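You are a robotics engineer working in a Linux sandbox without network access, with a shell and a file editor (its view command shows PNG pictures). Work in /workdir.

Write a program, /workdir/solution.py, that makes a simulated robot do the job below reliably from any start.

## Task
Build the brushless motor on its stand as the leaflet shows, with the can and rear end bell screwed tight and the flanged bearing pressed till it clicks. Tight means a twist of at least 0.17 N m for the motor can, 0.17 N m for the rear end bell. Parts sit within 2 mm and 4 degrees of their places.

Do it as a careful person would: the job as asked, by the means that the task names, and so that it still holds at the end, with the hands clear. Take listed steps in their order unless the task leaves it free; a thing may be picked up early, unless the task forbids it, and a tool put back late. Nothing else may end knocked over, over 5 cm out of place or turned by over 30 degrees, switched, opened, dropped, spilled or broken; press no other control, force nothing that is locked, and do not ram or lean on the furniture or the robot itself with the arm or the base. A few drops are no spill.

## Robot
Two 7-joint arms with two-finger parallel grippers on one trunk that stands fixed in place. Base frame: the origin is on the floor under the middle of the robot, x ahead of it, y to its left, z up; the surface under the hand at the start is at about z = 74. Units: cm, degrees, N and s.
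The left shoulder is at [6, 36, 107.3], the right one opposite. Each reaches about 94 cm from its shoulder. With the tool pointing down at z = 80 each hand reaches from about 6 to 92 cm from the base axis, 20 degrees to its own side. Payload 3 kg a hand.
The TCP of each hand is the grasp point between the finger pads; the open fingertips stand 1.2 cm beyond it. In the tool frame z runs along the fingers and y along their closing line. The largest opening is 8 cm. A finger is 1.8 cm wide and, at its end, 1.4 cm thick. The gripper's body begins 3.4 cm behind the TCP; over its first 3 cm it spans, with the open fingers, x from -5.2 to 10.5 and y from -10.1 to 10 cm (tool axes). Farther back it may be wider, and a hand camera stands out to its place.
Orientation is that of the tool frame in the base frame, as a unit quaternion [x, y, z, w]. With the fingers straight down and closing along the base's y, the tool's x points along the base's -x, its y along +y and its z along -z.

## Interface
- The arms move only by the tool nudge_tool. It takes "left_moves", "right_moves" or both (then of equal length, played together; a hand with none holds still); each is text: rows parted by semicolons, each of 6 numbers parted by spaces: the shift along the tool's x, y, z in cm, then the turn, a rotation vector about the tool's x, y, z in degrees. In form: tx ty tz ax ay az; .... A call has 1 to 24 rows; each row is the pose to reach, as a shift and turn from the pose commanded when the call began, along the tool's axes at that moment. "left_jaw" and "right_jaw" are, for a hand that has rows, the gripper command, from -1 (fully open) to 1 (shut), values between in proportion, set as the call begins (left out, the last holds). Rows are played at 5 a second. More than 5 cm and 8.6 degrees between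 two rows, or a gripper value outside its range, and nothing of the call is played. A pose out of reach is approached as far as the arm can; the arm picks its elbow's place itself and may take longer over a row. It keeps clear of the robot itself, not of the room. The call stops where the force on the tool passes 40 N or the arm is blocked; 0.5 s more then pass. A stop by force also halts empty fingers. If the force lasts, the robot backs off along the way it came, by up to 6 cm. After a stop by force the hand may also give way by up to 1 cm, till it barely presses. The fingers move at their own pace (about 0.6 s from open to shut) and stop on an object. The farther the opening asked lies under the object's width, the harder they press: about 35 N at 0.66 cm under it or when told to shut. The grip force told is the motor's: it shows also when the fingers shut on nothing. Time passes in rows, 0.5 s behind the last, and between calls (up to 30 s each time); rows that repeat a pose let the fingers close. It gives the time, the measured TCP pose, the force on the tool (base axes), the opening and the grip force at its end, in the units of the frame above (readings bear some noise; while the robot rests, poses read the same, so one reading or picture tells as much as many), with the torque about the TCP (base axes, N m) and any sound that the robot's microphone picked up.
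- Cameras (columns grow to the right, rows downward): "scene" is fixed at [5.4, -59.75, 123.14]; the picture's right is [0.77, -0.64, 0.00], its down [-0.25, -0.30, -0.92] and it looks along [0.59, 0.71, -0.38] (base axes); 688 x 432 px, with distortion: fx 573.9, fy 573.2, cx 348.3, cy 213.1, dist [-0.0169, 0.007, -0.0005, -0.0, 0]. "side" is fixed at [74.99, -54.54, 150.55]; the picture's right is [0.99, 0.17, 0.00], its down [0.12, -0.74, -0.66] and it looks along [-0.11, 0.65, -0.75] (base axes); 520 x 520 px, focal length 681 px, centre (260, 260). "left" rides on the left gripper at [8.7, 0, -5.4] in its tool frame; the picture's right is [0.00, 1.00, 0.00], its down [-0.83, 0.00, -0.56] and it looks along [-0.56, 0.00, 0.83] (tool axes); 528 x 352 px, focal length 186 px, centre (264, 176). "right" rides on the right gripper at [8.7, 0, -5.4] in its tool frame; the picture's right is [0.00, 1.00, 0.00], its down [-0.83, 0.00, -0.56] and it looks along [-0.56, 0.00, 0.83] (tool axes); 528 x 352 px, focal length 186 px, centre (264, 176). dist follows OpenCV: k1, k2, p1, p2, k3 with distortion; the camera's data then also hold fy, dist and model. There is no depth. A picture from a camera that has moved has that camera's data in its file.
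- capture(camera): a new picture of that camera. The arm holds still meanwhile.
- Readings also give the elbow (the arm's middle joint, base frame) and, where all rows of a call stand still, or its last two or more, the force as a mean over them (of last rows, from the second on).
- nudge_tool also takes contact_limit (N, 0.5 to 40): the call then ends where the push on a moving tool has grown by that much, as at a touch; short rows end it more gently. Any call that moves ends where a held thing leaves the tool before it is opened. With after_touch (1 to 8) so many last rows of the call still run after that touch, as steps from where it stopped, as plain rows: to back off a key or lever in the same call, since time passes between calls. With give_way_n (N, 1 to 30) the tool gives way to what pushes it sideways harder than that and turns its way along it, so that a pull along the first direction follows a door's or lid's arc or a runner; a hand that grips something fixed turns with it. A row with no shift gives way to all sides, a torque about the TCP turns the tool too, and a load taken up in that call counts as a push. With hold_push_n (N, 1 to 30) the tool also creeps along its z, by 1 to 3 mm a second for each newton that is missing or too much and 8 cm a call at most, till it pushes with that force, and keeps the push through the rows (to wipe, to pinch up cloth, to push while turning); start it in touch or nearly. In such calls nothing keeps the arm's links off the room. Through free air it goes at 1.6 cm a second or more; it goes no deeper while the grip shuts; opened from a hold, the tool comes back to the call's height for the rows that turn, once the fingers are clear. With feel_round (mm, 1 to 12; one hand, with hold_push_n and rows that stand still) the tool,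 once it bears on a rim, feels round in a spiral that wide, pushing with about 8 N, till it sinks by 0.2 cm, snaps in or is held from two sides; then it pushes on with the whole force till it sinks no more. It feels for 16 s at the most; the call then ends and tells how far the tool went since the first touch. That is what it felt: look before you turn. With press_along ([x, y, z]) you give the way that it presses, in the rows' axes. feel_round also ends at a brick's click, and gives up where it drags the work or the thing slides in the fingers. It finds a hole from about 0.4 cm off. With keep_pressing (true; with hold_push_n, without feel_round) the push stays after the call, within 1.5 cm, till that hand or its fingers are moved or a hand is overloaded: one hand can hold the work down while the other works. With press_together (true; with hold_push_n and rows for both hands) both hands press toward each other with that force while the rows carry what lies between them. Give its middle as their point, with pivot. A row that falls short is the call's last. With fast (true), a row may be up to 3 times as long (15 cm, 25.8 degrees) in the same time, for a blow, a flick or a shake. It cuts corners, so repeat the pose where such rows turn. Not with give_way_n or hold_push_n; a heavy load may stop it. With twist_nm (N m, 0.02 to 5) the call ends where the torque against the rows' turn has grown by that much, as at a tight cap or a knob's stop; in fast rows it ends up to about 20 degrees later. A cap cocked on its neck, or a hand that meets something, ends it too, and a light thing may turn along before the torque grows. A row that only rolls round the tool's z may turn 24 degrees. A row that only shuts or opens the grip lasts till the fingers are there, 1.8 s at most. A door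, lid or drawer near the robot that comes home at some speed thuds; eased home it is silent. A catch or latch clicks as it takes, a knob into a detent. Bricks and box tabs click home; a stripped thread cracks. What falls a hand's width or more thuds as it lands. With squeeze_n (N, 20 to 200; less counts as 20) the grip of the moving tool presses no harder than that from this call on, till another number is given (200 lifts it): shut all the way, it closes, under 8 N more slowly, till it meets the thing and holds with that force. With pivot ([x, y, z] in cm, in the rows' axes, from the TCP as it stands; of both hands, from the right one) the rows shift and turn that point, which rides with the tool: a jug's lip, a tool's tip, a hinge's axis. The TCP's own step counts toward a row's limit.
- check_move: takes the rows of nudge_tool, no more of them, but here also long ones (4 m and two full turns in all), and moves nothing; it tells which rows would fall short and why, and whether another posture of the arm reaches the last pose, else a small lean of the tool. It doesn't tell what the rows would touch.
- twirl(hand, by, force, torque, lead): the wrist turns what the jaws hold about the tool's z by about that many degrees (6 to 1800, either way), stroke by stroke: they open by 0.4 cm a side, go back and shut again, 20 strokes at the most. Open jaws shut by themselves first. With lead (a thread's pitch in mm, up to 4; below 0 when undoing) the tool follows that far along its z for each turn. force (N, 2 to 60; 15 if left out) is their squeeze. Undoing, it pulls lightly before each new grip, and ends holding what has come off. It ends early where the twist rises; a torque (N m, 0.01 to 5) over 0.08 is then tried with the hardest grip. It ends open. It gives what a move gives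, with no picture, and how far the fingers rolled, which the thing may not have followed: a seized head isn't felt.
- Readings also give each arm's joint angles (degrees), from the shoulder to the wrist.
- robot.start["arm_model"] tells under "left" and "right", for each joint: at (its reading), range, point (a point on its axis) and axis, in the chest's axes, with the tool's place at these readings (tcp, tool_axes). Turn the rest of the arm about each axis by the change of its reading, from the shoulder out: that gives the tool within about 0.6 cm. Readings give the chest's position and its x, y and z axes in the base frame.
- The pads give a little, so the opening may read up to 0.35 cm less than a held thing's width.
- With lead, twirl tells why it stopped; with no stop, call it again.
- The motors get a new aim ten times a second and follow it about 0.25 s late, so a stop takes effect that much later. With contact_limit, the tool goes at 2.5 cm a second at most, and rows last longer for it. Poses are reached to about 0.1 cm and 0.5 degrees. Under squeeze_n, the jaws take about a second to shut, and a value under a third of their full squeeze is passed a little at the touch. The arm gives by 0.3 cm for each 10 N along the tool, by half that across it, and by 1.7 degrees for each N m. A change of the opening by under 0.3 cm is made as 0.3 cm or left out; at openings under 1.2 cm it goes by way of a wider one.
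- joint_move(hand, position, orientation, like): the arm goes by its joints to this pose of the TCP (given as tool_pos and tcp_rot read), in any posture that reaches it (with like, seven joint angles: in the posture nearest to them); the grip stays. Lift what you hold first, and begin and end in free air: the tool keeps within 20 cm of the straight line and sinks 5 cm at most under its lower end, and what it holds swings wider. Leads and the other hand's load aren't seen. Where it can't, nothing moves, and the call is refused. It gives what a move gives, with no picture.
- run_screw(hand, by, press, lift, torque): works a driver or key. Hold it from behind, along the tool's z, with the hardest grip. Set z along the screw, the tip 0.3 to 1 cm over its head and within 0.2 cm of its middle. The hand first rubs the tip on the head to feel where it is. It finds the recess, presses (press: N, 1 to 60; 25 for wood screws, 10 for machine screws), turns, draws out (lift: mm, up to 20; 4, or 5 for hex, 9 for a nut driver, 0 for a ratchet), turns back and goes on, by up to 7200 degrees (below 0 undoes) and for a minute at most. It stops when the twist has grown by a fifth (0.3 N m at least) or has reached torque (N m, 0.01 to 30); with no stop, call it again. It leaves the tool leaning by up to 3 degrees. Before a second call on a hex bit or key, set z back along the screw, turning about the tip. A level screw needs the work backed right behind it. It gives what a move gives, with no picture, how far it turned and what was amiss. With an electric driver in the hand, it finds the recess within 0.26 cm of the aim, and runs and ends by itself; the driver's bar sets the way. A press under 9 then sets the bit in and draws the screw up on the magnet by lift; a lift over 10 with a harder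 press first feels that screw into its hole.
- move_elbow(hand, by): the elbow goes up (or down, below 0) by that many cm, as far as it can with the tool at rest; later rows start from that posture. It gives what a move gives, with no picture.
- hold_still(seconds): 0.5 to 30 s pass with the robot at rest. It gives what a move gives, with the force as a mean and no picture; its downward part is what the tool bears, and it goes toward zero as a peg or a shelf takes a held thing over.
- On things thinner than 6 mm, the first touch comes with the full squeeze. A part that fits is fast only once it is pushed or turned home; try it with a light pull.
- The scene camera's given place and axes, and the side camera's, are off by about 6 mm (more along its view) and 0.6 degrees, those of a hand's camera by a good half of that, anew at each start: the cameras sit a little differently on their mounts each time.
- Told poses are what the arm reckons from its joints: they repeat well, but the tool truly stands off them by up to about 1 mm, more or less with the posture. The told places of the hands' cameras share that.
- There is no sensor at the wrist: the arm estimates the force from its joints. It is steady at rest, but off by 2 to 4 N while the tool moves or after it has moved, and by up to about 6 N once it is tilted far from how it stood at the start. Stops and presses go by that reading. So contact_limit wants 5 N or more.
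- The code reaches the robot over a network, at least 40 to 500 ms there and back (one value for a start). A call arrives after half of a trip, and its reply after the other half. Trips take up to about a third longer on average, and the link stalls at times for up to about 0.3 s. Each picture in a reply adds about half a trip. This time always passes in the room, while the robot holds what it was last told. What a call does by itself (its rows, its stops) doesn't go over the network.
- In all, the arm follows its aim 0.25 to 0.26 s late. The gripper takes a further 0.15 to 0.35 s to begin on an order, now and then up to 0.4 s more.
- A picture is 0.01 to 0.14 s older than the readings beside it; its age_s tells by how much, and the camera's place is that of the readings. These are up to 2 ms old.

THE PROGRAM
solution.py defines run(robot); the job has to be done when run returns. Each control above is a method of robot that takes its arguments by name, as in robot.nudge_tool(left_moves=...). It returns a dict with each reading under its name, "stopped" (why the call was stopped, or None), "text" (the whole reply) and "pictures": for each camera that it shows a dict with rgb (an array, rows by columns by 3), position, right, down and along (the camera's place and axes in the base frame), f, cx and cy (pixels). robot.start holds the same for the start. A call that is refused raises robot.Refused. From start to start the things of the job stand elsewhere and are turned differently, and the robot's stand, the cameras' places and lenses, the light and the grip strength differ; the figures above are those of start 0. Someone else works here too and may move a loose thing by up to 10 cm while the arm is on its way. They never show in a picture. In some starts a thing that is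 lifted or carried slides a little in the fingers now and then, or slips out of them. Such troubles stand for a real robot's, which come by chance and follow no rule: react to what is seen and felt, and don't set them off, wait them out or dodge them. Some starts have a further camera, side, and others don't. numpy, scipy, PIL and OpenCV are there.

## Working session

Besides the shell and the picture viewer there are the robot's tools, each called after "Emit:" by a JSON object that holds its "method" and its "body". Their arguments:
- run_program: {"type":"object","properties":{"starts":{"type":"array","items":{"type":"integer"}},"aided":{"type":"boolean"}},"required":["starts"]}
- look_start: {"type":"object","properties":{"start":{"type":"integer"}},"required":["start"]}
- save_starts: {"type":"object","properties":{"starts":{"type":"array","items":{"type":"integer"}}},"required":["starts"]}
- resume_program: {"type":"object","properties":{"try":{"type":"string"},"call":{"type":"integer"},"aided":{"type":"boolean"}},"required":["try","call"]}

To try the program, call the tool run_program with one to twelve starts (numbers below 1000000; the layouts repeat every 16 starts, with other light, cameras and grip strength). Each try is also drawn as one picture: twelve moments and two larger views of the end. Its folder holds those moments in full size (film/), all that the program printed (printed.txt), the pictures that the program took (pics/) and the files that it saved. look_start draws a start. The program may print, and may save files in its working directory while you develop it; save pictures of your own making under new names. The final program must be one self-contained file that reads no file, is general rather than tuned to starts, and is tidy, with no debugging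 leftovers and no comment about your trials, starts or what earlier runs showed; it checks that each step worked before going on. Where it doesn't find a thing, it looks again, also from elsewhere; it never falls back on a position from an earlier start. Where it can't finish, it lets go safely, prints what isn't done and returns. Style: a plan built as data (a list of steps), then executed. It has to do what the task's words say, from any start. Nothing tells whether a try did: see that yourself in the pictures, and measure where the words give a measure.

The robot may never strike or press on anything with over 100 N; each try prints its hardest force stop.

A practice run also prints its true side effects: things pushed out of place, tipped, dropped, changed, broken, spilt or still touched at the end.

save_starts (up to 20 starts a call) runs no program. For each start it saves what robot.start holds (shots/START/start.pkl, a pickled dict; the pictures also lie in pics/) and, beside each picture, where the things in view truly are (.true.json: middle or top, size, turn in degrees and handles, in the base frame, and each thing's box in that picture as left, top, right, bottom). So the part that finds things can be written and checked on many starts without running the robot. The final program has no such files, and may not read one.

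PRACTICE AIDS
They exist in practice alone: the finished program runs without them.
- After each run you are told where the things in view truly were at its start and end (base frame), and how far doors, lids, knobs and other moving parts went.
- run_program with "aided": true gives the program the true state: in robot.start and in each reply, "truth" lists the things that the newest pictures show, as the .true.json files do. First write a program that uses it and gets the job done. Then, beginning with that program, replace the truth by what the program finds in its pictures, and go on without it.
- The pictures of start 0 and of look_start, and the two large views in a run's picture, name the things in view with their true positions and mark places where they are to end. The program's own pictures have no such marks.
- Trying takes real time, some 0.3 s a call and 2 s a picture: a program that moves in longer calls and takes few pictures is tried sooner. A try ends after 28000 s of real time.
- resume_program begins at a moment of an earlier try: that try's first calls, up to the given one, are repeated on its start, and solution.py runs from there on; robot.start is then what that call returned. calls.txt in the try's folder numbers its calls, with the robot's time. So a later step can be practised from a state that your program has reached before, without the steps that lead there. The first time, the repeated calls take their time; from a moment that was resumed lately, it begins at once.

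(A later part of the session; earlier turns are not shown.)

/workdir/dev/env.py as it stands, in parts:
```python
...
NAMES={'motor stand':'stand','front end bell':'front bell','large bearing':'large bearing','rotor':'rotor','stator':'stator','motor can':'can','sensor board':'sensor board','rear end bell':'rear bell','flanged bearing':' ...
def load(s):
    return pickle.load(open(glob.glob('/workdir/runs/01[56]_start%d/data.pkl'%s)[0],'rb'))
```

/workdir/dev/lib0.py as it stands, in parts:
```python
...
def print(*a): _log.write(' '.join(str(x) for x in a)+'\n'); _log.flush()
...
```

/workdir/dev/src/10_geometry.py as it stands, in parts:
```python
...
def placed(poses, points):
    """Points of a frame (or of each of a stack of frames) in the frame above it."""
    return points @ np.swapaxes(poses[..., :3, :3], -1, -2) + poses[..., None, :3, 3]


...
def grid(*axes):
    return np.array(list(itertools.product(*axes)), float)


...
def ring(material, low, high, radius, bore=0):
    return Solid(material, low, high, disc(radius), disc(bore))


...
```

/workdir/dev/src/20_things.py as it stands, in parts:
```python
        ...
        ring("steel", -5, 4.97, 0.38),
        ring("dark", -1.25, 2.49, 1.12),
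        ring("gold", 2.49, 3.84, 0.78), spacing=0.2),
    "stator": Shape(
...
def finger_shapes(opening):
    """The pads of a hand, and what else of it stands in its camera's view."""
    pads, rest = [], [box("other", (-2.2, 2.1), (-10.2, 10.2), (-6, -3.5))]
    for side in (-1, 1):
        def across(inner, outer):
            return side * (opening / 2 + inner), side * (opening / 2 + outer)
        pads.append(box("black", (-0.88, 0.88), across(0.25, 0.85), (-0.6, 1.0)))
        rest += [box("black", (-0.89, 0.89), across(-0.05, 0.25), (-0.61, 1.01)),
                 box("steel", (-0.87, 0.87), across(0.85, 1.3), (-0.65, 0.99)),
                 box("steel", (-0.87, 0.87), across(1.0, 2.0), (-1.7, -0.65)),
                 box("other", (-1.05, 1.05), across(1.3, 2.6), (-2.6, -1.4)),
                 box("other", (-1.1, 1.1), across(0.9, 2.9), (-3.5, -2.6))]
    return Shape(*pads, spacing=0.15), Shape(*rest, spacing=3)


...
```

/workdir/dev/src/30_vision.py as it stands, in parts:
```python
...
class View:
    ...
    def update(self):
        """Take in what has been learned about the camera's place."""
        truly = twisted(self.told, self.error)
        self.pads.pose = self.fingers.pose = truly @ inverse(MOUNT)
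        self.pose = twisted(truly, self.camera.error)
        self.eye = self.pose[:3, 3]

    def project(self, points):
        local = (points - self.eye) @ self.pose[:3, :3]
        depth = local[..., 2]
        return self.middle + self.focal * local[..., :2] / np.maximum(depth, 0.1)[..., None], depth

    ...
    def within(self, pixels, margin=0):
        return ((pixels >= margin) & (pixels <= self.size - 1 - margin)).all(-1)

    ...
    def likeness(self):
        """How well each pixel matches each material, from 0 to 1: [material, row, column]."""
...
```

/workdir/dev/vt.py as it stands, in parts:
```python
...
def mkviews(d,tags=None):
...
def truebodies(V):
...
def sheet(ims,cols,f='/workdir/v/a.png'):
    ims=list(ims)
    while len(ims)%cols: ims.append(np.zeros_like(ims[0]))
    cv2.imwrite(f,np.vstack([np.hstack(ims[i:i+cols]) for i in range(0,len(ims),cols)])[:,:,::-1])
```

```bash
cd /workdir; cat dev/env.py dev/vt.py; cat dev/lib0.py; ls runs
```

```text
import glob,pickle
def src(upto=99):
    return ''.join(open(f).read() for f in sorted(glob.glob('/workdir/dev/src/*.py')) if int(f.split('/')[-1][:2])<=upto)
def build(upto=99):
    open('/tmp/sol_%d.py'%upto,'w').write(src(upto))
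    import importlib.util,sys
    spec=importlib.util.spec_from_file_location('sol','/tmp/sol_%d.py'%upto); m=importlib.util.module_from_spec(spec); sys.modules['sol']=m; spec.loader.exec_module(m); return m
NAMES={'motor stand':'stand','front end bell':'front bell','large bearing':'large bearing','rotor':'rotor','stator':'stator','motor can':'can','sensor board':'sensor board','rear end bell':'rear bell','flanged bearing':'flanged bearing','blue parts board':'board'}
def load(s):
    return pickle.load(open(glob.glob('/workdir/runs/01[56]_start%d/data.pkl'%s)[0],'rb'))
from env import *
S=build(39); globals().update(vars(S))
def mkviews(d,tags=None):
    cams={}; V=[]
    for v in d['views']:
        h=v['hand']; r=v['read']
        if h not in cams:
            T=frame(r[h+'_tool_pos'],Rotation.from_quat(r[h+'_tcp_rot']).as_matrix())
            cams[h]=Camera()
        if tags and v['tag'] not in tags: continue
        w=View(v['pic'],cams[h],r[h+'_gripper_width']); w.tag=v['tag']; w.hand=h; w.truth={NAMES.get(t['name'],t['name']):t for t in v['truth']}; V.append(w)
    return cams,V
def truebodies(V):
    T={}
    for v in V: T.update(v.truth)
    B={}
    for n,t in T.items():
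        if n not in SHAPES: continue
        c=np.array(t['centre']); R=turn(UP*t['yaw'])
        if n=='board': c[2]=74.8; R=turn(UP*(t['yaw']+90))
        B[n]=Body(n,SHAPES[n],frame(c,R)); B[n].tilt=t['tilt']
    return B
def draw(view,bodies,others=(),centre=None,half=60,px=480,reach=2):
    c=view.project(bodies[0].centre if centre is None else centre)[0]; s=px/2/half
    M=np.array([[s,0,px/2-s*c[0]],[0,s,px/2-s*c[1]]])
    im=cv2.warpAffine((255*(view.rgb/255.)**.7).astype(np.uint8),M,(px,px),flags=cv2.INTER_CUBIC)
    for b in bodies:
        P,sl,off,ln,cl=view.edge_offsets(b,list(bodies)+list(others),reach)
        for p,o,k in zip(view.project(P)[0],off,cl):
            q=(p-c)*s+px/2
            if abs(q).max()<5000: cv2.circle(im,(int(q[0]*16),int(q[1]*16)),18,(0,255,0) if k>.25 and abs(o)<.5 else (255,255,0) if k>.25 else (255,0,255),-1,cv2.LINE_AA,4)
    return im
def sheet(ims,cols,f='/workdir/v/a.png'):
    ims=list(ims)
    while len(ims)%cols: ims.append(np.zeros_like(ims[0]))
    cv2.imwrite(f,np.vstack([np.hstack(ims[i:i+cols]) for i in range(0,len(ims),cols)])[:,:,::-1])
import numpy as np, cv2, pickle, time
from scipy.spatial.transform import Rotation as Rot

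DOWN = np.array([[-1.,0,0],[0,1,0],[0,0,-1]])
def Rz(a): return Rot.from_euler('z',a,degrees=True).as_matrix()
def Ry(a): return Rot.from_euler('y',a,degrees=True).as_matrix()
def Rx(a): return Rot.from_euler('x',a,degrees=True).as_matrix()

class Arm:
    def __init__(s, robot, name):
        s.r=robot; s.n=name; s.take(robot.start); s.sync()
    def take(s, rep):
        s.rep=rep
        s.p=np.array(rep[s.n+'_tool_pos'],float); s.R=Rot.from_quat(rep[s.n+'_tcp_rot']).as_matrix()
        s.f=np.array(rep[s.n+'_ft_force']); s.m=np.array(rep[s.n+'_moment']); s.w=rep[s.n+'_gripper_width']
    def sync(s): s.cp=s.p.copy(); s.cR=s.R.copy()
    def rows(s, poses):
        out=[]
        for p,R in poses:
            t=s.cR.T@(p-s.cp); a=Rot.from_matrix(s.cR.T@R).as_rotvec(degrees=True)
            out.append(' '.join('%.4f'%v for v in (*t,*a)))
        return '; '.join(out)
    def call(s, poses, jaw=None, **kw):
        kw[s.n+'_moves']=s.rows(poses)
        if jaw is not None: kw[s.n+'_jaw']=jaw
        rep=s.r.nudge_tool(**kw); s.take(rep)
        if rep['stopped']: s.sync()
        else:
            s.cp,s.cR=np.array(poses[-1][0],float),poses[-1][1]
            if np.linalg.norm(s.cp-s.p)>1.0:
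                print('SHORT',s.cp,s.p,extra(rep)); s.sync()
        if extra(rep): print('   >',extra(rep))
        return rep
    def go(s,p,R=None,step=4.0,turn=8.0,**kw):
        p=np.array(p,float); R=s.cR if R is None else R
        p0,R0=s.cp,s.cR
        rv=Rot.from_matrix(R0.T@R).as_rotvec()
        n=max(1,int(np.ceil(max(np.linalg.norm(p-p0)/step,np.degrees(np.linalg.norm(rv))/turn))))
        poses=[(p0+(p-p0)*i/n,R0@Rot.from_rotvec(rv*i/n).as_matrix()) for i in range(1,n+1)]
        for i in range(0,n,20):
            rep=s.call(poses[i:i+20],**kw)
            if rep['stopped']: break
        return rep
CAM=np.array([8.7,0,-5.4])
def truth(rep): return {t['name']:t for t in rep.get('truth',[])}

KNOWN=('time:','left_','right_','chest ','left joints allow','right joints allow')
def extra(rep): return ' | '.join(l for l in rep['text'].split('\n') if not l.startswith(KNOWN))
def lookat(A,target,dist,yaw=0,pitch=0,save=None):
    Rt=Rz(yaw)@Ry(-pitch)@DOWN
    along=Rt@np.array([-0.5634,0,0.8262])
    A.go(np.array(target)-along*dist-Rt@CAM,Rt)
    return snap(A.r,A.n,save)
def snap(robot,cam,name=None):
    rep=robot.capture(camera=cam); pic=rep['pictures'][cam]
    if name:
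        cv2.imwrite(name+'.png',pic['rgb'][:,:,::-1]); pickle.dump(rep,open(name+'.pkl','wb'))
    return rep
def jaw(w): return float(np.clip(1-w/4,-1,1))
def settle(A,p,R=None):
    p=np.array(p,float); A.go(p,R)
    for i in range(2):
        e=p-A.p
        if np.linalg.norm(e)<0.03: break
        A.call([(A.cp+e,A.cR)]*2)
def grip(A,j,n=1,**kw): return A.call([(A.cp,A.cR)]*n,jaw=j,**kw)
def show(A,tag,names=()):
    T=truth(A.rep)
    print(tag,'t',A.rep['time'],'p',A.p,'cmd',A.cp.round(2),'f',A.f,'m',A.m,'w',A.w,'gf',A.rep[A.n+'_grip_force'])
    for n in names:
        if n in T: print('      ',n,T[n]['centre'],T[n]['yaw'],T[n]['tilt'],T[n]['foot_top_z'])
_log=open('log.txt','w')
def print(*a): _log.write(' '.join(str(x) for x in a)+'\n'); _log.flush()
def extra(rep): return ' | '.join(l for l in rep['text'].split('\n') if not l.startswith(KNOWN)).replace('the commanded pose now lies on the row\'s line, as far along as the tool got','').replace('the force on the tool changed by as much as was asked','TOUCH')
def yaw_of(R): return np.degrees(np.arctan2(-R[1,0],-R[0,0]))
def roll(A,by,dz=0,step=20,**kw):
    n=int(np.ceil(abs(by)/step)); p0,R0=A.cp,A.cR
    return A.call([(p0+np.array([0,0,dz*i/n]),R0@Rz(by*i/n)) for i in range(1,n+1)],**kw)
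def tw(A,names):
    T=truth(A.rep)
    return ' '.join('%s %s %s/%s'%(n[:9],T[n]['yaw'],T[n]['foot_top_z'][0],T[n]['tilt']) for n in names if n in T)
def goy(A,p,yaw,lean=0):
    y0=getattr(A,'yaw',0)
    while abs(yaw-y0)>150:
        y0+=np.sign(yaw-y0)*90; A.go(A.cp,Rz(y0)@DOWN,turn=8)
    A.go(p,Rz(yaw)@Ry(lean)@DOWN); A.yaw=yaw
002_start0
003_start1
004_start1
005_start1
006_start1
007_start1
008_start1
009_start1
010_start1
011_start1
012_start1
013_start6
014_start10
015_start0
015_start1
015_start6
015_start9
016_start10
016_start11
016_start12
016_start13
016_start14
016_start15
016_start2
016_start3
016_start4
016_start5
016_start7
016_start8
017_start1
018_start1
019_start1
020_start1
```

View /workdir/start0/pics/000_scene.png

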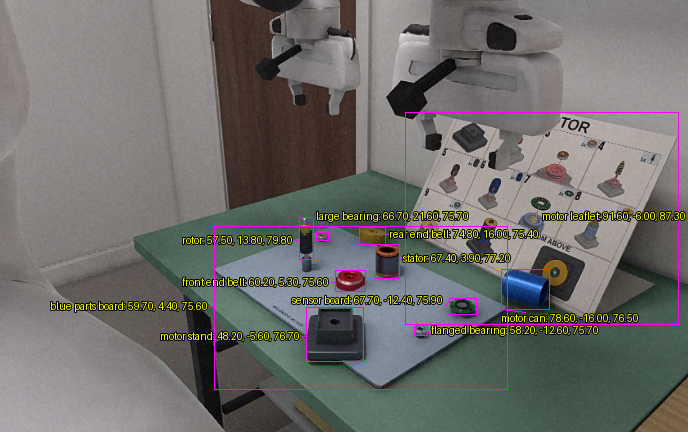

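```bash
cd /workdir; cat dev/data.py; cat dev/t3.py; python -c "
import sys; sys.path.insert(0,'dev')
from env import *
d=load(0)
print(d.keys())
for v in d['views']: print(v['tag'],v['hand'],v['pic'].keys(), v['pic']['position'])
for t in d['views'][0]['truth']: print(t)
print(d['start'].keys() if 'start' in d else '')
"
```

```text
import pickle,glob,numpy as np
def load(s):
    f=glob.glob('/workdir/runs/01[56]_start%d/data.pkl'%s)[0]
    return pickle.load(open(f,'rb'))
from vt import *
import time,sys
np.set_printoptions(precision=3,suppress=True,linewidth=200)
d=load(int(sys.argv[1])); cams,V=mkviews(d); B=truebodies(V)
B={n:b for n,b in B.items() if b.tilt<2}
t=time.time()
keep=[v.pads for v in V]
import sol
old=View.edge_offsets
def eo(self,body,others,reach):
    r=old(self,body,others,reach)
    return (*r[:4],r[4]*0) if body is self.pads else r
View.edge_offsets=eo
fit(V,[(b,[.1,.1,.02,.3,.3,2]) for b in B.values()],cameras=list(cams.values()),reaches=(8,6,4,3,2,1.5,1.5))
View.edge_offsets=old
print(time.time()-t)
for h,c in cams.items(): print(h,c.error)
for n,b in B.items(): print(n,b.centre,b.axis,np.round(agreement(V,b,list(B.values())),2))
ims=[]
for n,b in B.items():
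    if n=='board': continue
    vs=[v for v in V if v.within(v.project(b.centre)[0],30) and v.project(b.centre)[0][1]<230]
    v=min(vs,key=lambda v:np.linalg.norm(v.eye-b.centre))
    ims.append(draw(v,[b],list(B.values()),half=186*b.shape.extent*1.15/v.project(b.centre)[1]))
v=V[5]; ims.append(draw(v,[v.pads],centre=placed(v.tool,np.array([[0,4.5,0]]))[0],half=45))
sheet(ims,3)
dict_keys(['start', 'views'])
over left dict_keys(['position', 'right', 'down', 'along', 'f', 'cx', 'cy', 'age_s', 'rgb']) [ 43.67  14.91 111.92]
A left dict_keys(['position', 'right', 'down', 'along', 'f', 'cx', 'cy', 'age_s', 'rgb']) [47.17 15.25 97.39]
D left dict_keys(['position', 'right', 'down', 'along', 'f', 'cx', 'cy', 'age_s', 'rgb']) [61.01 13.58 97.29]
B left dict_keys(['position', 'right', 'down', 'along', 'f', 'cx', 'cy', 'age_s', 'rgb']) [59.75 26.91 97.28]
C left dict_keys(['position', 'right', 'down', 'along', 'f', 'cx', 'cy', 'age_s', 'rgb']) [69.29 16.76 97.35]
cal left dict_keys(['position', 'right', 'down', 'along', 'f', 'cx', 'cy', 'age_s', 'rgb']) [75.24 23.01 88.81]
cal left dict_keys(['position', 'right', 'down', 'along', 'f', 'cx', 'cy', 'age_s', 'rgb']) [65.97 30.05 88.84]
cal left dict_keys(['position', 'right', 'down', 'along', 'f', 'cx', 'cy', 'age_s', 'rgb']) [58.11 21.4  88.87]
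cal left dict_keys(['position', 'right', 'down', 'along', 'f', 'cx', 'cy', 'age_s', 'rgb']) [66.02 12.83 88.83]
cal left dict_keys(['position', 'right', 'down', 'along', 'f', 'cx', 'cy', 'age_s', 'rgb']) [61.14 21.49 96.48]
cal left dict_keys(['position', 'right', 'down', 'along', 'f', 'cx', 'cy', 'age_s', 'rgb']) [59.76 21.48 90.08]
over right dict_keys(['position', 'right', 'down', 'along', 'f', 'cx', 'cy', 'age_s', 'rgb']) [ 43.57 -14.86 111.85]
A right dict_keys(['position', 'right', 'down', 'along', 'f', 'cx', 'cy', 'age_s', 'rgb']) [46.93 -6.6  97.28]
D right dict_keys(['position', 'right', 'down', 'along', 'f', 'cx', 'cy', 'age_s', 'rgb']) [60.97 -5.01 97.23]
B right dict_keys(['position', 'right', 'down', 'along', 'f', 'cx', 'cy', 'age_s', 'rgb']) [ 59.7  -18.28  97.33]
C right dict_keys(['position', 'right', 'down', 'along', 'f', 'cx', 'cy', 'age_s', 'rgb']) [69.14 -8.04 97.24]
cal right dict_keys(['position', 'right', 'down', 'along', 'f', 'cx', 'cy', 'age_s', 'rgb']) [ 76.16 -13.89  88.75]
cal right dict_keys(['position', 'right', 'down', 'along', 'f', 'cx', 'cy', 'age_s', 'rgb']) [ 66.87 -21.06  88.78]
cal right dict_keys(['position', 'right', 'down', 'along', 'f', 'cx', 'cy', 'age_s', 'rgb']) [ 58.97 -12.49  88.78]
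cal right dict_keys(['position', 'right', 'down', 'along', 'f', 'cx', 'cy', 'age_s', 'rgb']) [66.89 -3.79 88.79]
cal right dict_keys(['position', 'right', 'down', 'along', 'f', 'cx', 'cy', 'age_s', 'rgb']) [ 62.09 -12.48  96.43]
cal right dict_keys(['position', 'right', 'down', 'along', 'f', 'cx', 'cy', 'age_s', 'rgb']) [ 60.68 -12.41  89.99]
{'name': 'motor stand', 'centre': [48.2, -5.6, 76.7], 'size': [9.0, 7.6, 3.8], 'yaw': 50.0, 'tilt': 0, 'foot_top_z': [74.8, 78.6]}
{'name': 'front end bell', 'centre': [60.2, 5.3, 75.6], 'size': [5.0, 4.2, 1.6], 'yaw': 7.0, 'tilt': 0, 'foot_top_z': [74.8, 76.4]}
{'name': 'large bearing', 'centre': [66.7, 21.6, 75.7], 'size': [2.2, 2.2, 0.7], 'yaw': -88.0, 'tilt': 0, 'foot_top_z': [75.4, 76.1]}
{'name': 'rotor', 'centre': [57.5, 13.8, 79.8], 'size': [2.3, 2.3, 10.0], 'yaw': -88.0, 'tilt': 0, 'foot_top_z': [74.8, 84.8]}
{'name': 'stator', 'centre': [67.4, 3.9, 77.2], 'size': [4.0, 4.0, 4.8], 'yaw': -51.0, 'tilt': 0, 'foot_top_z': [74.8, 79.6]}
{'name': 'sensor board', 'centre': [67.7, -12.4, 75.9], 'size': [4.0, 4.0, 0.5], 'yaw': -88.0, 'tilt': 0, 'foot_top_z': [75.7, 76.2]}
{'name': 'motor can', 'centre': [78.6, -16.0, 76.5], 'size': [5.0, 5.0, 6.3], 'yaw': 14.0, 'tilt': 90, 'foot_top_z': [73.8, 79.2]}
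{'name': 'rear end bell', 'centre': [74.8, 16.0, 75.4], 'size': [5.0, 5.0, 1.8], 'yaw': 122.0, 'tilt': 12, 'foot_top_z': [73.8, 77.0]}
{'name': 'flanged bearing', 'centre': [58.2, -12.6, 75.7], 'size': [1.9, 1.9, 0.7], 'yaw': -88.0, 'tilt': 0, 'foot_top_z': [75.4, 76.1]}
{'name': 'blue parts board', 'centre': [59.7, 4.4, 75.6], 'size': [42.0, 28.0, 3.2], 'yaw': -88.0, 'tilt': 0, 'foot_top_z': [74.0, 77.2]}
dict_keys(['stopped', 'text', 'time', 'left_tool_pos', 'left_tcp_rot', 'left_ft_force', 'left_moment', 'left_gripper_width', 'left_grip_force', 'left_joint angles', 'left_elbow', 'right_tool_pos', 'right_tcp_rot', 'right_ft_force', 'right_moment', 'right_gripper_width', 'right_grip_force', 'right_joint angles', 'right_elbow', 'chest position', 'chest axes', 'truth', 'arm_model'])
```

```bash
cd /workdir; python - <<'E'
import re
p='dev/src/20_things.py'
s=open(p).read()
s=s.replace('''        pads.append(box("black", (-0.88, 0.88), across(0.25, 0.85), (-0.6, 1.0)))
        rest += [box("black", (-0.89, 0.89), across(-0.05, 0.25), (-0.61, 1.01)),
                 box("steel", (-0.87, 0.87), across(0.85, 1.3), (-0.65, 0.99)),
                 box("steel", (-0.87, 0.87), across(1.0, 2.0), (-1.7, -0.65)),''','''        pads.append(box("black", (-0.88, 0.88), across(0.25, 0.935), (-0.57, 0.925)))
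        rest += [box("black", (-0.89, 0.89), across(-0.05, 0.25), (-0.58, 0.935)),
                 box("steel", (-0.87, 0.87), across(0.935, 1.35), (-0.62, 0.915)),
                 box("steel", (-0.87, 0.87), across(1.0, 2.0), (-1.7, -0.62)),''')
s=s.replace('ring("dark", -1.25, 2.49, 1.12)','ring("dark", -1.25, 2.46, 1.12)').replace('ring("gold", 2.49, 3.84, 0.78)','ring("gold", 2.46, 3.81, 0.78)')
open(p,'w').write(s)
E
cat dev/t5.py | head -40
cat > dev/t7.py <<'E'
from vt import *
import sys
ims=[]
for s in map(int,sys.argv[1:]):
    d=load(s); cams,V=mkviews(d,['over','A','D'])
    ims+=[v.rgb for v in V]
sheet(ims,3)
E
cd dev; python t7.py 7 4
```

```text
from vt import *
np.set_printoptions(precision=2,suppress=True,linewidth=200)
ims=[]
for st in (0,1,6,9,2,3,4,5,11,12):
    d=load(st); cams,V=mkviews(d); E=pickle.load(open('/tmp/cal%d.pkl'%st,'rb'))
    for h,c in cams.items():
        c.error=E[h]; out=[]
        for v in V:
            if v.hand!=h: continue
            v.update(); P,sl,off,ln,cl=v.edge_offsets(v.pads,[],5); q=placed(inverse(v.pads.pose),P); g=sl@v.pads.pose[:3,:3]
            r=[]
            for s in (-1,1):
                m=q[:,1]*s>0
                for k,ax,sg in ((m&(abs(q[:,2]-1)<1e-4),2,1),(m&(abs(q[:,2]+.6)<1e-4),2,1),(m&(abs(q[:,2]-.2)<.79),1,1)):
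                    r.append(np.median(off[k]/g[k,ax]) if k.any() else np.nan)
            out.append(r)
        print(st,h,np.nanmedian(out,0)*10)
        if st in (0,1): v=[v for v in V if v.hand==h][1]; ims+=[draw(v,[v.pads],centre=placed(v.tool,np.array([[0,s*4.5,0]]))[0],half=40,px=400) for s in (-1,1)]
sheet(ims,4)
```

View /workdir/v/a.png

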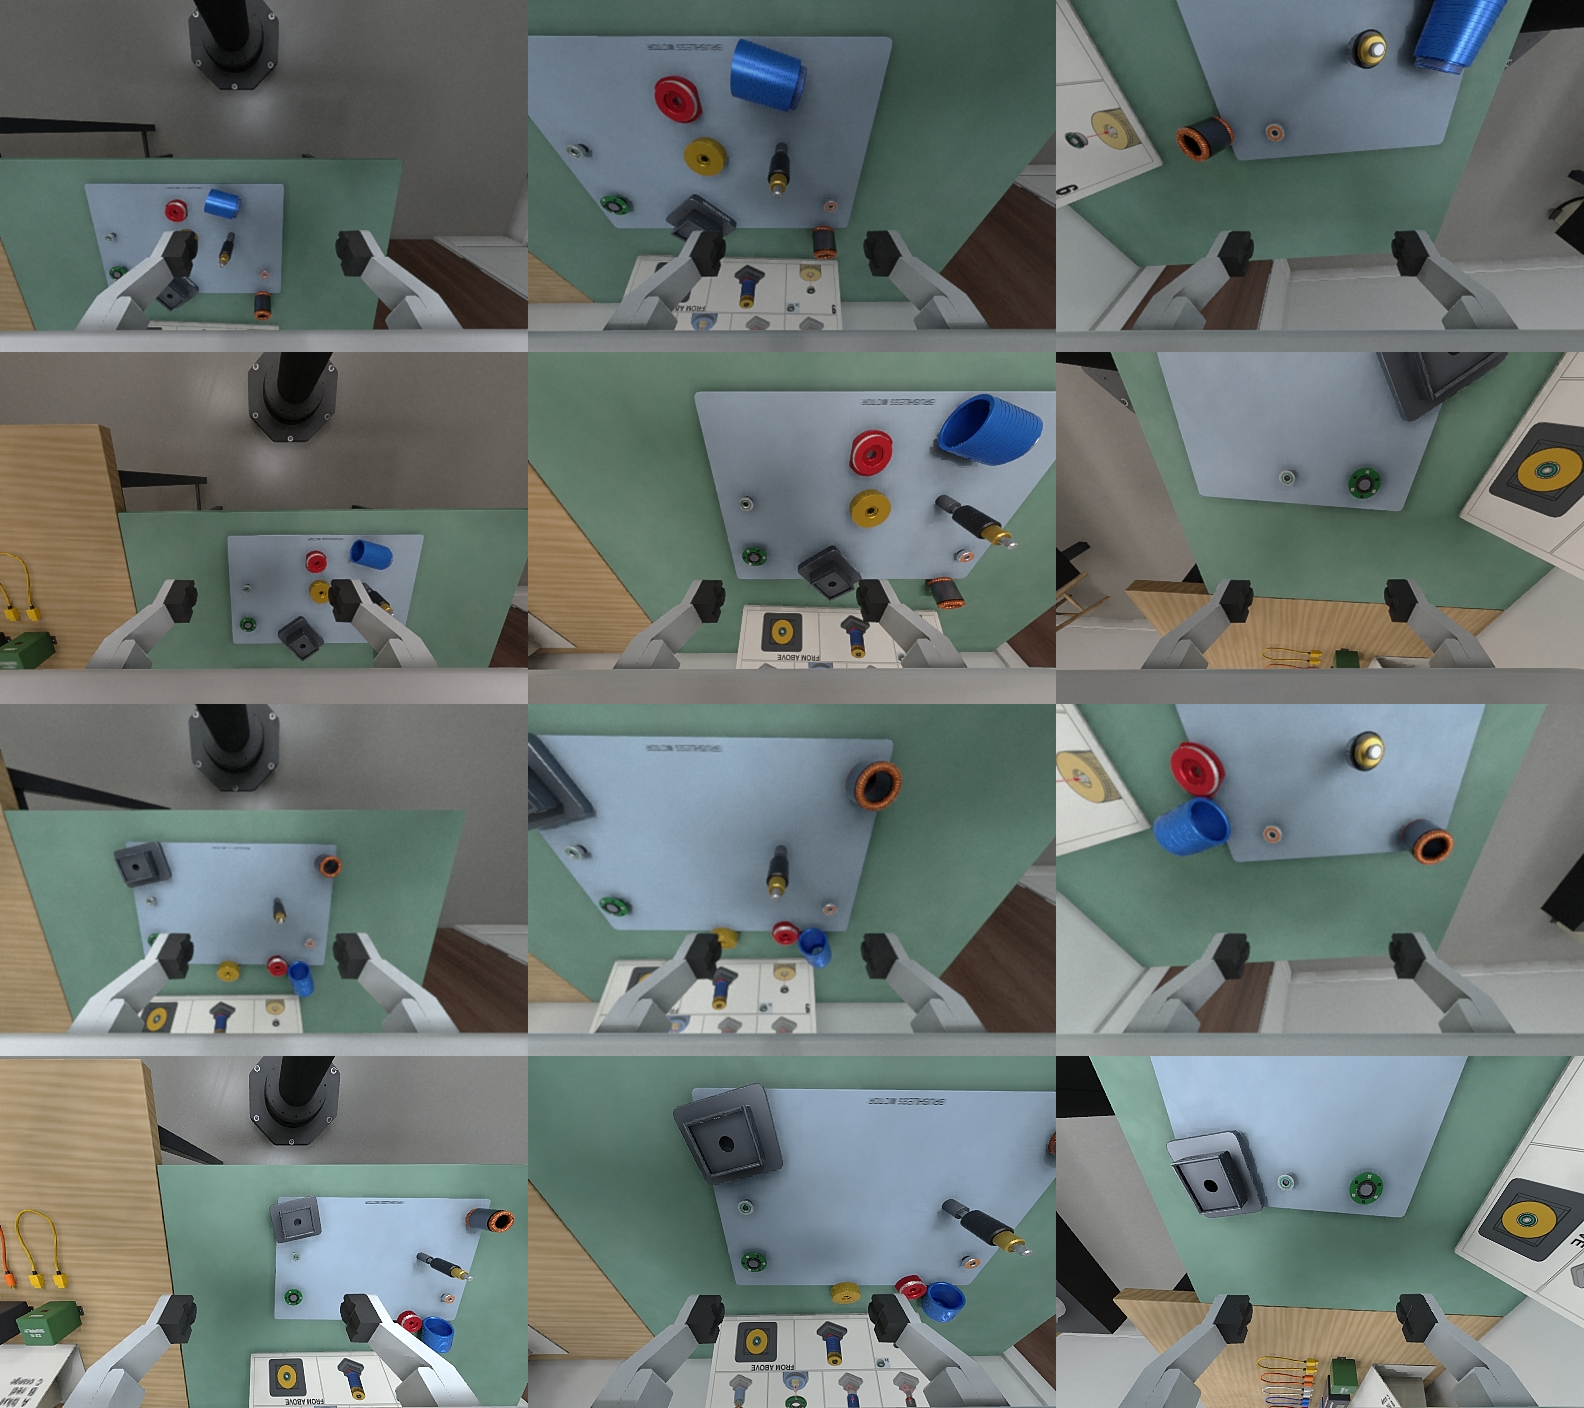

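```bash
cd /workdir/dev; cat > t8.py <<'E'
from vt import *
import sys
PAL=dict(other=(0,0,0),table=(60,110,70),board=(130,160,200),paper=(255,255,255),steel=(200,200,200),dark=(70,70,110),black=(30,30,30),red=(255,0,0),gold=(255,220,0),blue=(0,0,255),copper=(200,90,20),orange=(255,160,100),green=(0,255,0),teal=(0,255,255))
ims=[];crops=[]
for s in map(int,sys.argv[1:]):
    d=load(s); cams,V=mkviews(d,['over','A','D','B','C']); B=truebodies(V)
    for h,c in cams.items():
        px=[]
        for v in V:
            if v.hand!=h: continue
            P=v.project(placed(B['board'].pose,grid(range(-12,13),range(-19,20),[0])))[0]; P=P[v.within(P)&(P[:,1]<220)].round().astype(int)
            px.append(v.rgb[P[:,1],P[:,0]])
        c.gain=(np.array([115,128,142])/np.median(np.vstack(px),0)).astype(np.float32)
    for n,h,tag in (('flanged bearing','right','A'),('flanged bearing','right','D'),('large bearing','left','A'),('large bearing','left','D')):
        v=[v for v in V if v.hand==h and v.tag==tag][0]
        L=v.likeness().astype(np.float32); c=v.project(B[n].centre)[0].round().astype(int)
        sl=np.s_[c[1]-16:c[1]+16,c[0]-16:c[0]+16]
        def big(a): return cv2.resize(a,(128,128),interpolation=cv2.INTER_NEAREST)
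        key='teal' if n[0]=='f' else 'orange'
        crops+=[big(np.clip(v.rgb[sl]*v.camera.gain,0,255).astype(np.uint8)),big((255*np.dstack([L[MATERIALS.index(m)][sl] for m in ('steel',key,'board')])).astype(np.uint8))]
sheet(crops,8)
E
python t8.py 0 1 2 3 4 5 6 7 8
```

```text
(no output)
```

View /workdir/v/a.png

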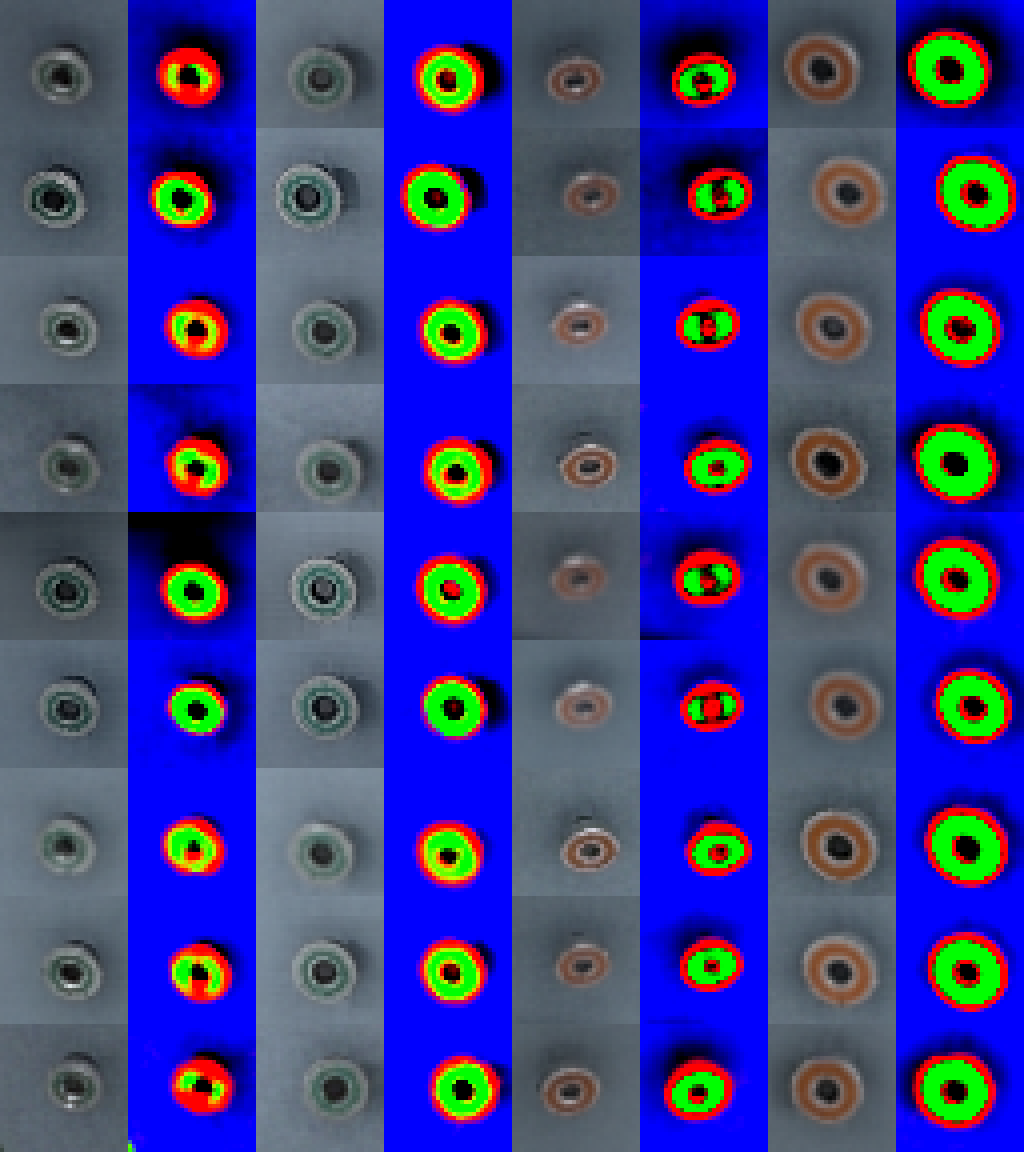

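```bash
cd /workdir/dev; python - <<'E'
from env import *
import numpy as np
for s in range(16):
    d=load(s); T={}
    for v in d['views']: T.update({t['name']:t for t in v['truth']})
    T.update({t['name']:t for t in d['start']['truth']})
    l=T.get('motor leaflet'); b=T['blue parts board']
    print(s,b['centre'],b['yaw'],b['foot_top_z'],'|',l and (l['centre'],l['yaw'],l['size']), [k for k in T if k not in NAMES and k!='motor leaflet'], list(d['start'].get('pictures',{})))
d=load(0)
import pprint; pprint.pprint(d['start']['arm_model'],width=200)
print(d['start']['text'])
E
```

```text
0 [59.7, 4.4, 75.6] -88.0 [74.0, 77.2] | ([91.6, -6.0, 87.3], -94.0, [42.0, 19.3, 26.5]) [] []
1 [47.7, -6.4, 75.6] -89.0 [74.0, 77.2] | ([79.5, -11.4, 87.3], -91.0, [42.0, 19.3, 26.5]) [] []
2 [66.9, 8.7, 75.6] -91.0 [74.0, 77.2] | ([100.0, 10.5, 87.3], -88.0, [42.0, 19.3, 26.5]) [] []
3 [70.3, 10.0, 75.6] -89.0 [74.0, 77.2] | ([99.9, 21.6, 87.3], -88.0, [42.0, 19.3, 26.5]) [] []
4 [60.0, 8.2, 75.6] -91.0 [74.0, 77.2] | ([93.2, 2.6, 87.3], -89.0, [42.0, 19.3, 26.5]) [] []
5 [70.7, 7.4, 75.6] -89.0 [74.0, 77.2] | ([101.9, 7.0, 87.3], -91.0, [42.0, 19.3, 26.5]) [] []
6 [66.3, -2.1, 75.6] -90.0 [74.0, 77.2] | ([95.5, -8.7, 87.3], -93.0, [42.0, 19.3, 26.5]) [] []
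7 [68.7, -1.8, 75.6] -90.0 [74.0, 77.2] | ([102.2, -2.6, 87.3], -93.0, [42.0, 19.3, 26.5]) [] []
8 [66.9, -1.9, 75.6] -80.0 [74.0, 77.2] | ([98.3, -2.2, 87.3], -89.0, [42.0, 19.3, 26.5]) [] []
9 [59.1, 4.7, 75.6] -98.0 [74.0, 77.2] | ([89.5, 2.5, 87.3], -89.0, [42.0, 19.3, 26.5]) [] []
10 [65.9, 14.3, 75.6] -97.0 [74.0, 77.2] | ([96.2, 14.1, 87.3], -93.0, [42.0, 19.3, 26.5]) [] []
11 [65.0, -5.0, 75.6] -89.0 [74.0, 77.2] | ([91.0, -2.3, 87.3], -91.0, [42.0, 19.3, 26.5]) ['drive battery'] []
12 [66.0, 5.6, 75.6] -95.0 [74.0, 77.2] | ([96.3, 3.0, 87.3], -87.0, [42.0, 19.3, 26.5]) [] []
13 [65.7, 14.6, 75.6] -80.0 [74.0, 77.2] | ([96.4, 16.3, 87.3], -88.0, [42.0, 19.3, 26.5]) [] []
14 [63.0, -1.1, 75.6] -89.0 [74.0, 77.2] | ([96.3, -5.4, 87.3], -92.0, [42.0, 19.3, 26.5]) [] []
15 [62.2, -2.5, 75.6] -91.0 [74.0, 77.2] | ([94.6, 3.6, 87.3], -95.0, [42.0, 19.3, 26.5]) [] []
{'left': {'at': [9.92, 13.17, 5.6, 108.54, -1.49, 58.33, 16.13],
          'axis': [[0.0, 0.0, -1.0], [0.1723, 0.985, 0.0], [-0.2244, 0.0392, -0.9737], [0.2651, 0.964, -0.0222], [-0.8177, 0.237, 0.5246], [0.2783, 0.9605, -0.0001], [-0.0005, 0.0002, 1.0]],
          'point': [[6.0, 36.0, 0.0], [6.0, 36.0, 0.0], [13.09, 34.76, 30.77], [20.83, 32.59, 28.9], [56.44, 22.49, 15.78], [56.44, 22.49, 15.78], [64.9, 20.04, 5.08]],
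          'range': [[-164.0, 164.0], [-99.0, 99.0], [-164.0, 164.0], [6.0, 174.0], [-164.0, 164.0], [-33.0, 179.0], [-209.0, 119.0]],
          'slides': [False, False, False, False, False, False, False],
          'tcp': [64.9, 20.04, -4.92],
          'tool_axes': [[-1.0, 0.0005, -0.0005], [0.0005, 1.0, -0.0002], [0.0005, -0.0002, -1.0]]},
 'right': {'at': [12.55, -4.15, 4.99, 126.49, 0.42, 57.63, 17.29],
           'axis': [[0.0, 0.0, 1.0], [-0.2174, 0.9761, 0.0], [-0.0707, -0.0157, 0.9974], [-0.3012, 0.9535, -0.0063], [0.8065, 0.2512, -0.5352], [-0.2974, 0.9547, 0.0], [0.0002, 0.0, -1.0]],
           'point': [[6.0, -36.0, 0.0], [6.0, -36.0, 0.0], [3.77, -36.5, 31.52], [11.61, -34.02, 32.11], [46.78, -23.0, 18.53], [46.78, -23.0, 18.53], [55.18, -20.38, 7.83]],
           'range': [[-164.0, 164.0], [-99.0, 99.0], [-164.0, 164.0], [6.0, 174.0], [-164.0, 164.0], [-33.0, 179.0], [-209.0, 119.0]],
           'slides': [False, False, False, False, False, False, False],
           'tcp': [55.18, -20.38, -2.17],
           'tool_axes': [[-1.0, -0.0002, -0.0002], [-0.0002, 1.0, 0.0], [0.0002, 0.0, -1.0]]}}
time: 0.0
left_tool_pos: [64.9, 20.07, 102.37]
left_tcp_rot: [0.0, 1.0, 0.0, 0.0]
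left_ft_force: [0.0, 0.0, 0.0]
left_moment: [0.0, 0.0, 0.0]
left_gripper_width: 8.0
left_grip_force: 0.0
left_joint angles: [9.9, 13.2, 5.6, 108.5, -1.5, 58.3, 16.1]
left_elbow: [20.81, 32.6, 136.21]
right_tool_pos: [55.19, -20.34, 105.12]
right_tcp_rot: [0.0, 1.0, 0.0, 0.0]
right_ft_force: [0.0, 0.0, 0.0]
right_moment: [0.0, 0.0, 0.0]
right_gripper_width: 8.0
right_grip_force: 0.0
right_joint angles: [12.6, -4.2, 5.0, 126.5, 0.4, 57.6, 17.3]
right_elbow: [11.6, -33.99, 139.4]
chest position: [0.0, -0.01, 107.29]
chest axes: [[1.0, 0.0004, 0.0], [-0.0004, 1.0, 0.0], [0.0, 0.0, 1.0]]
```

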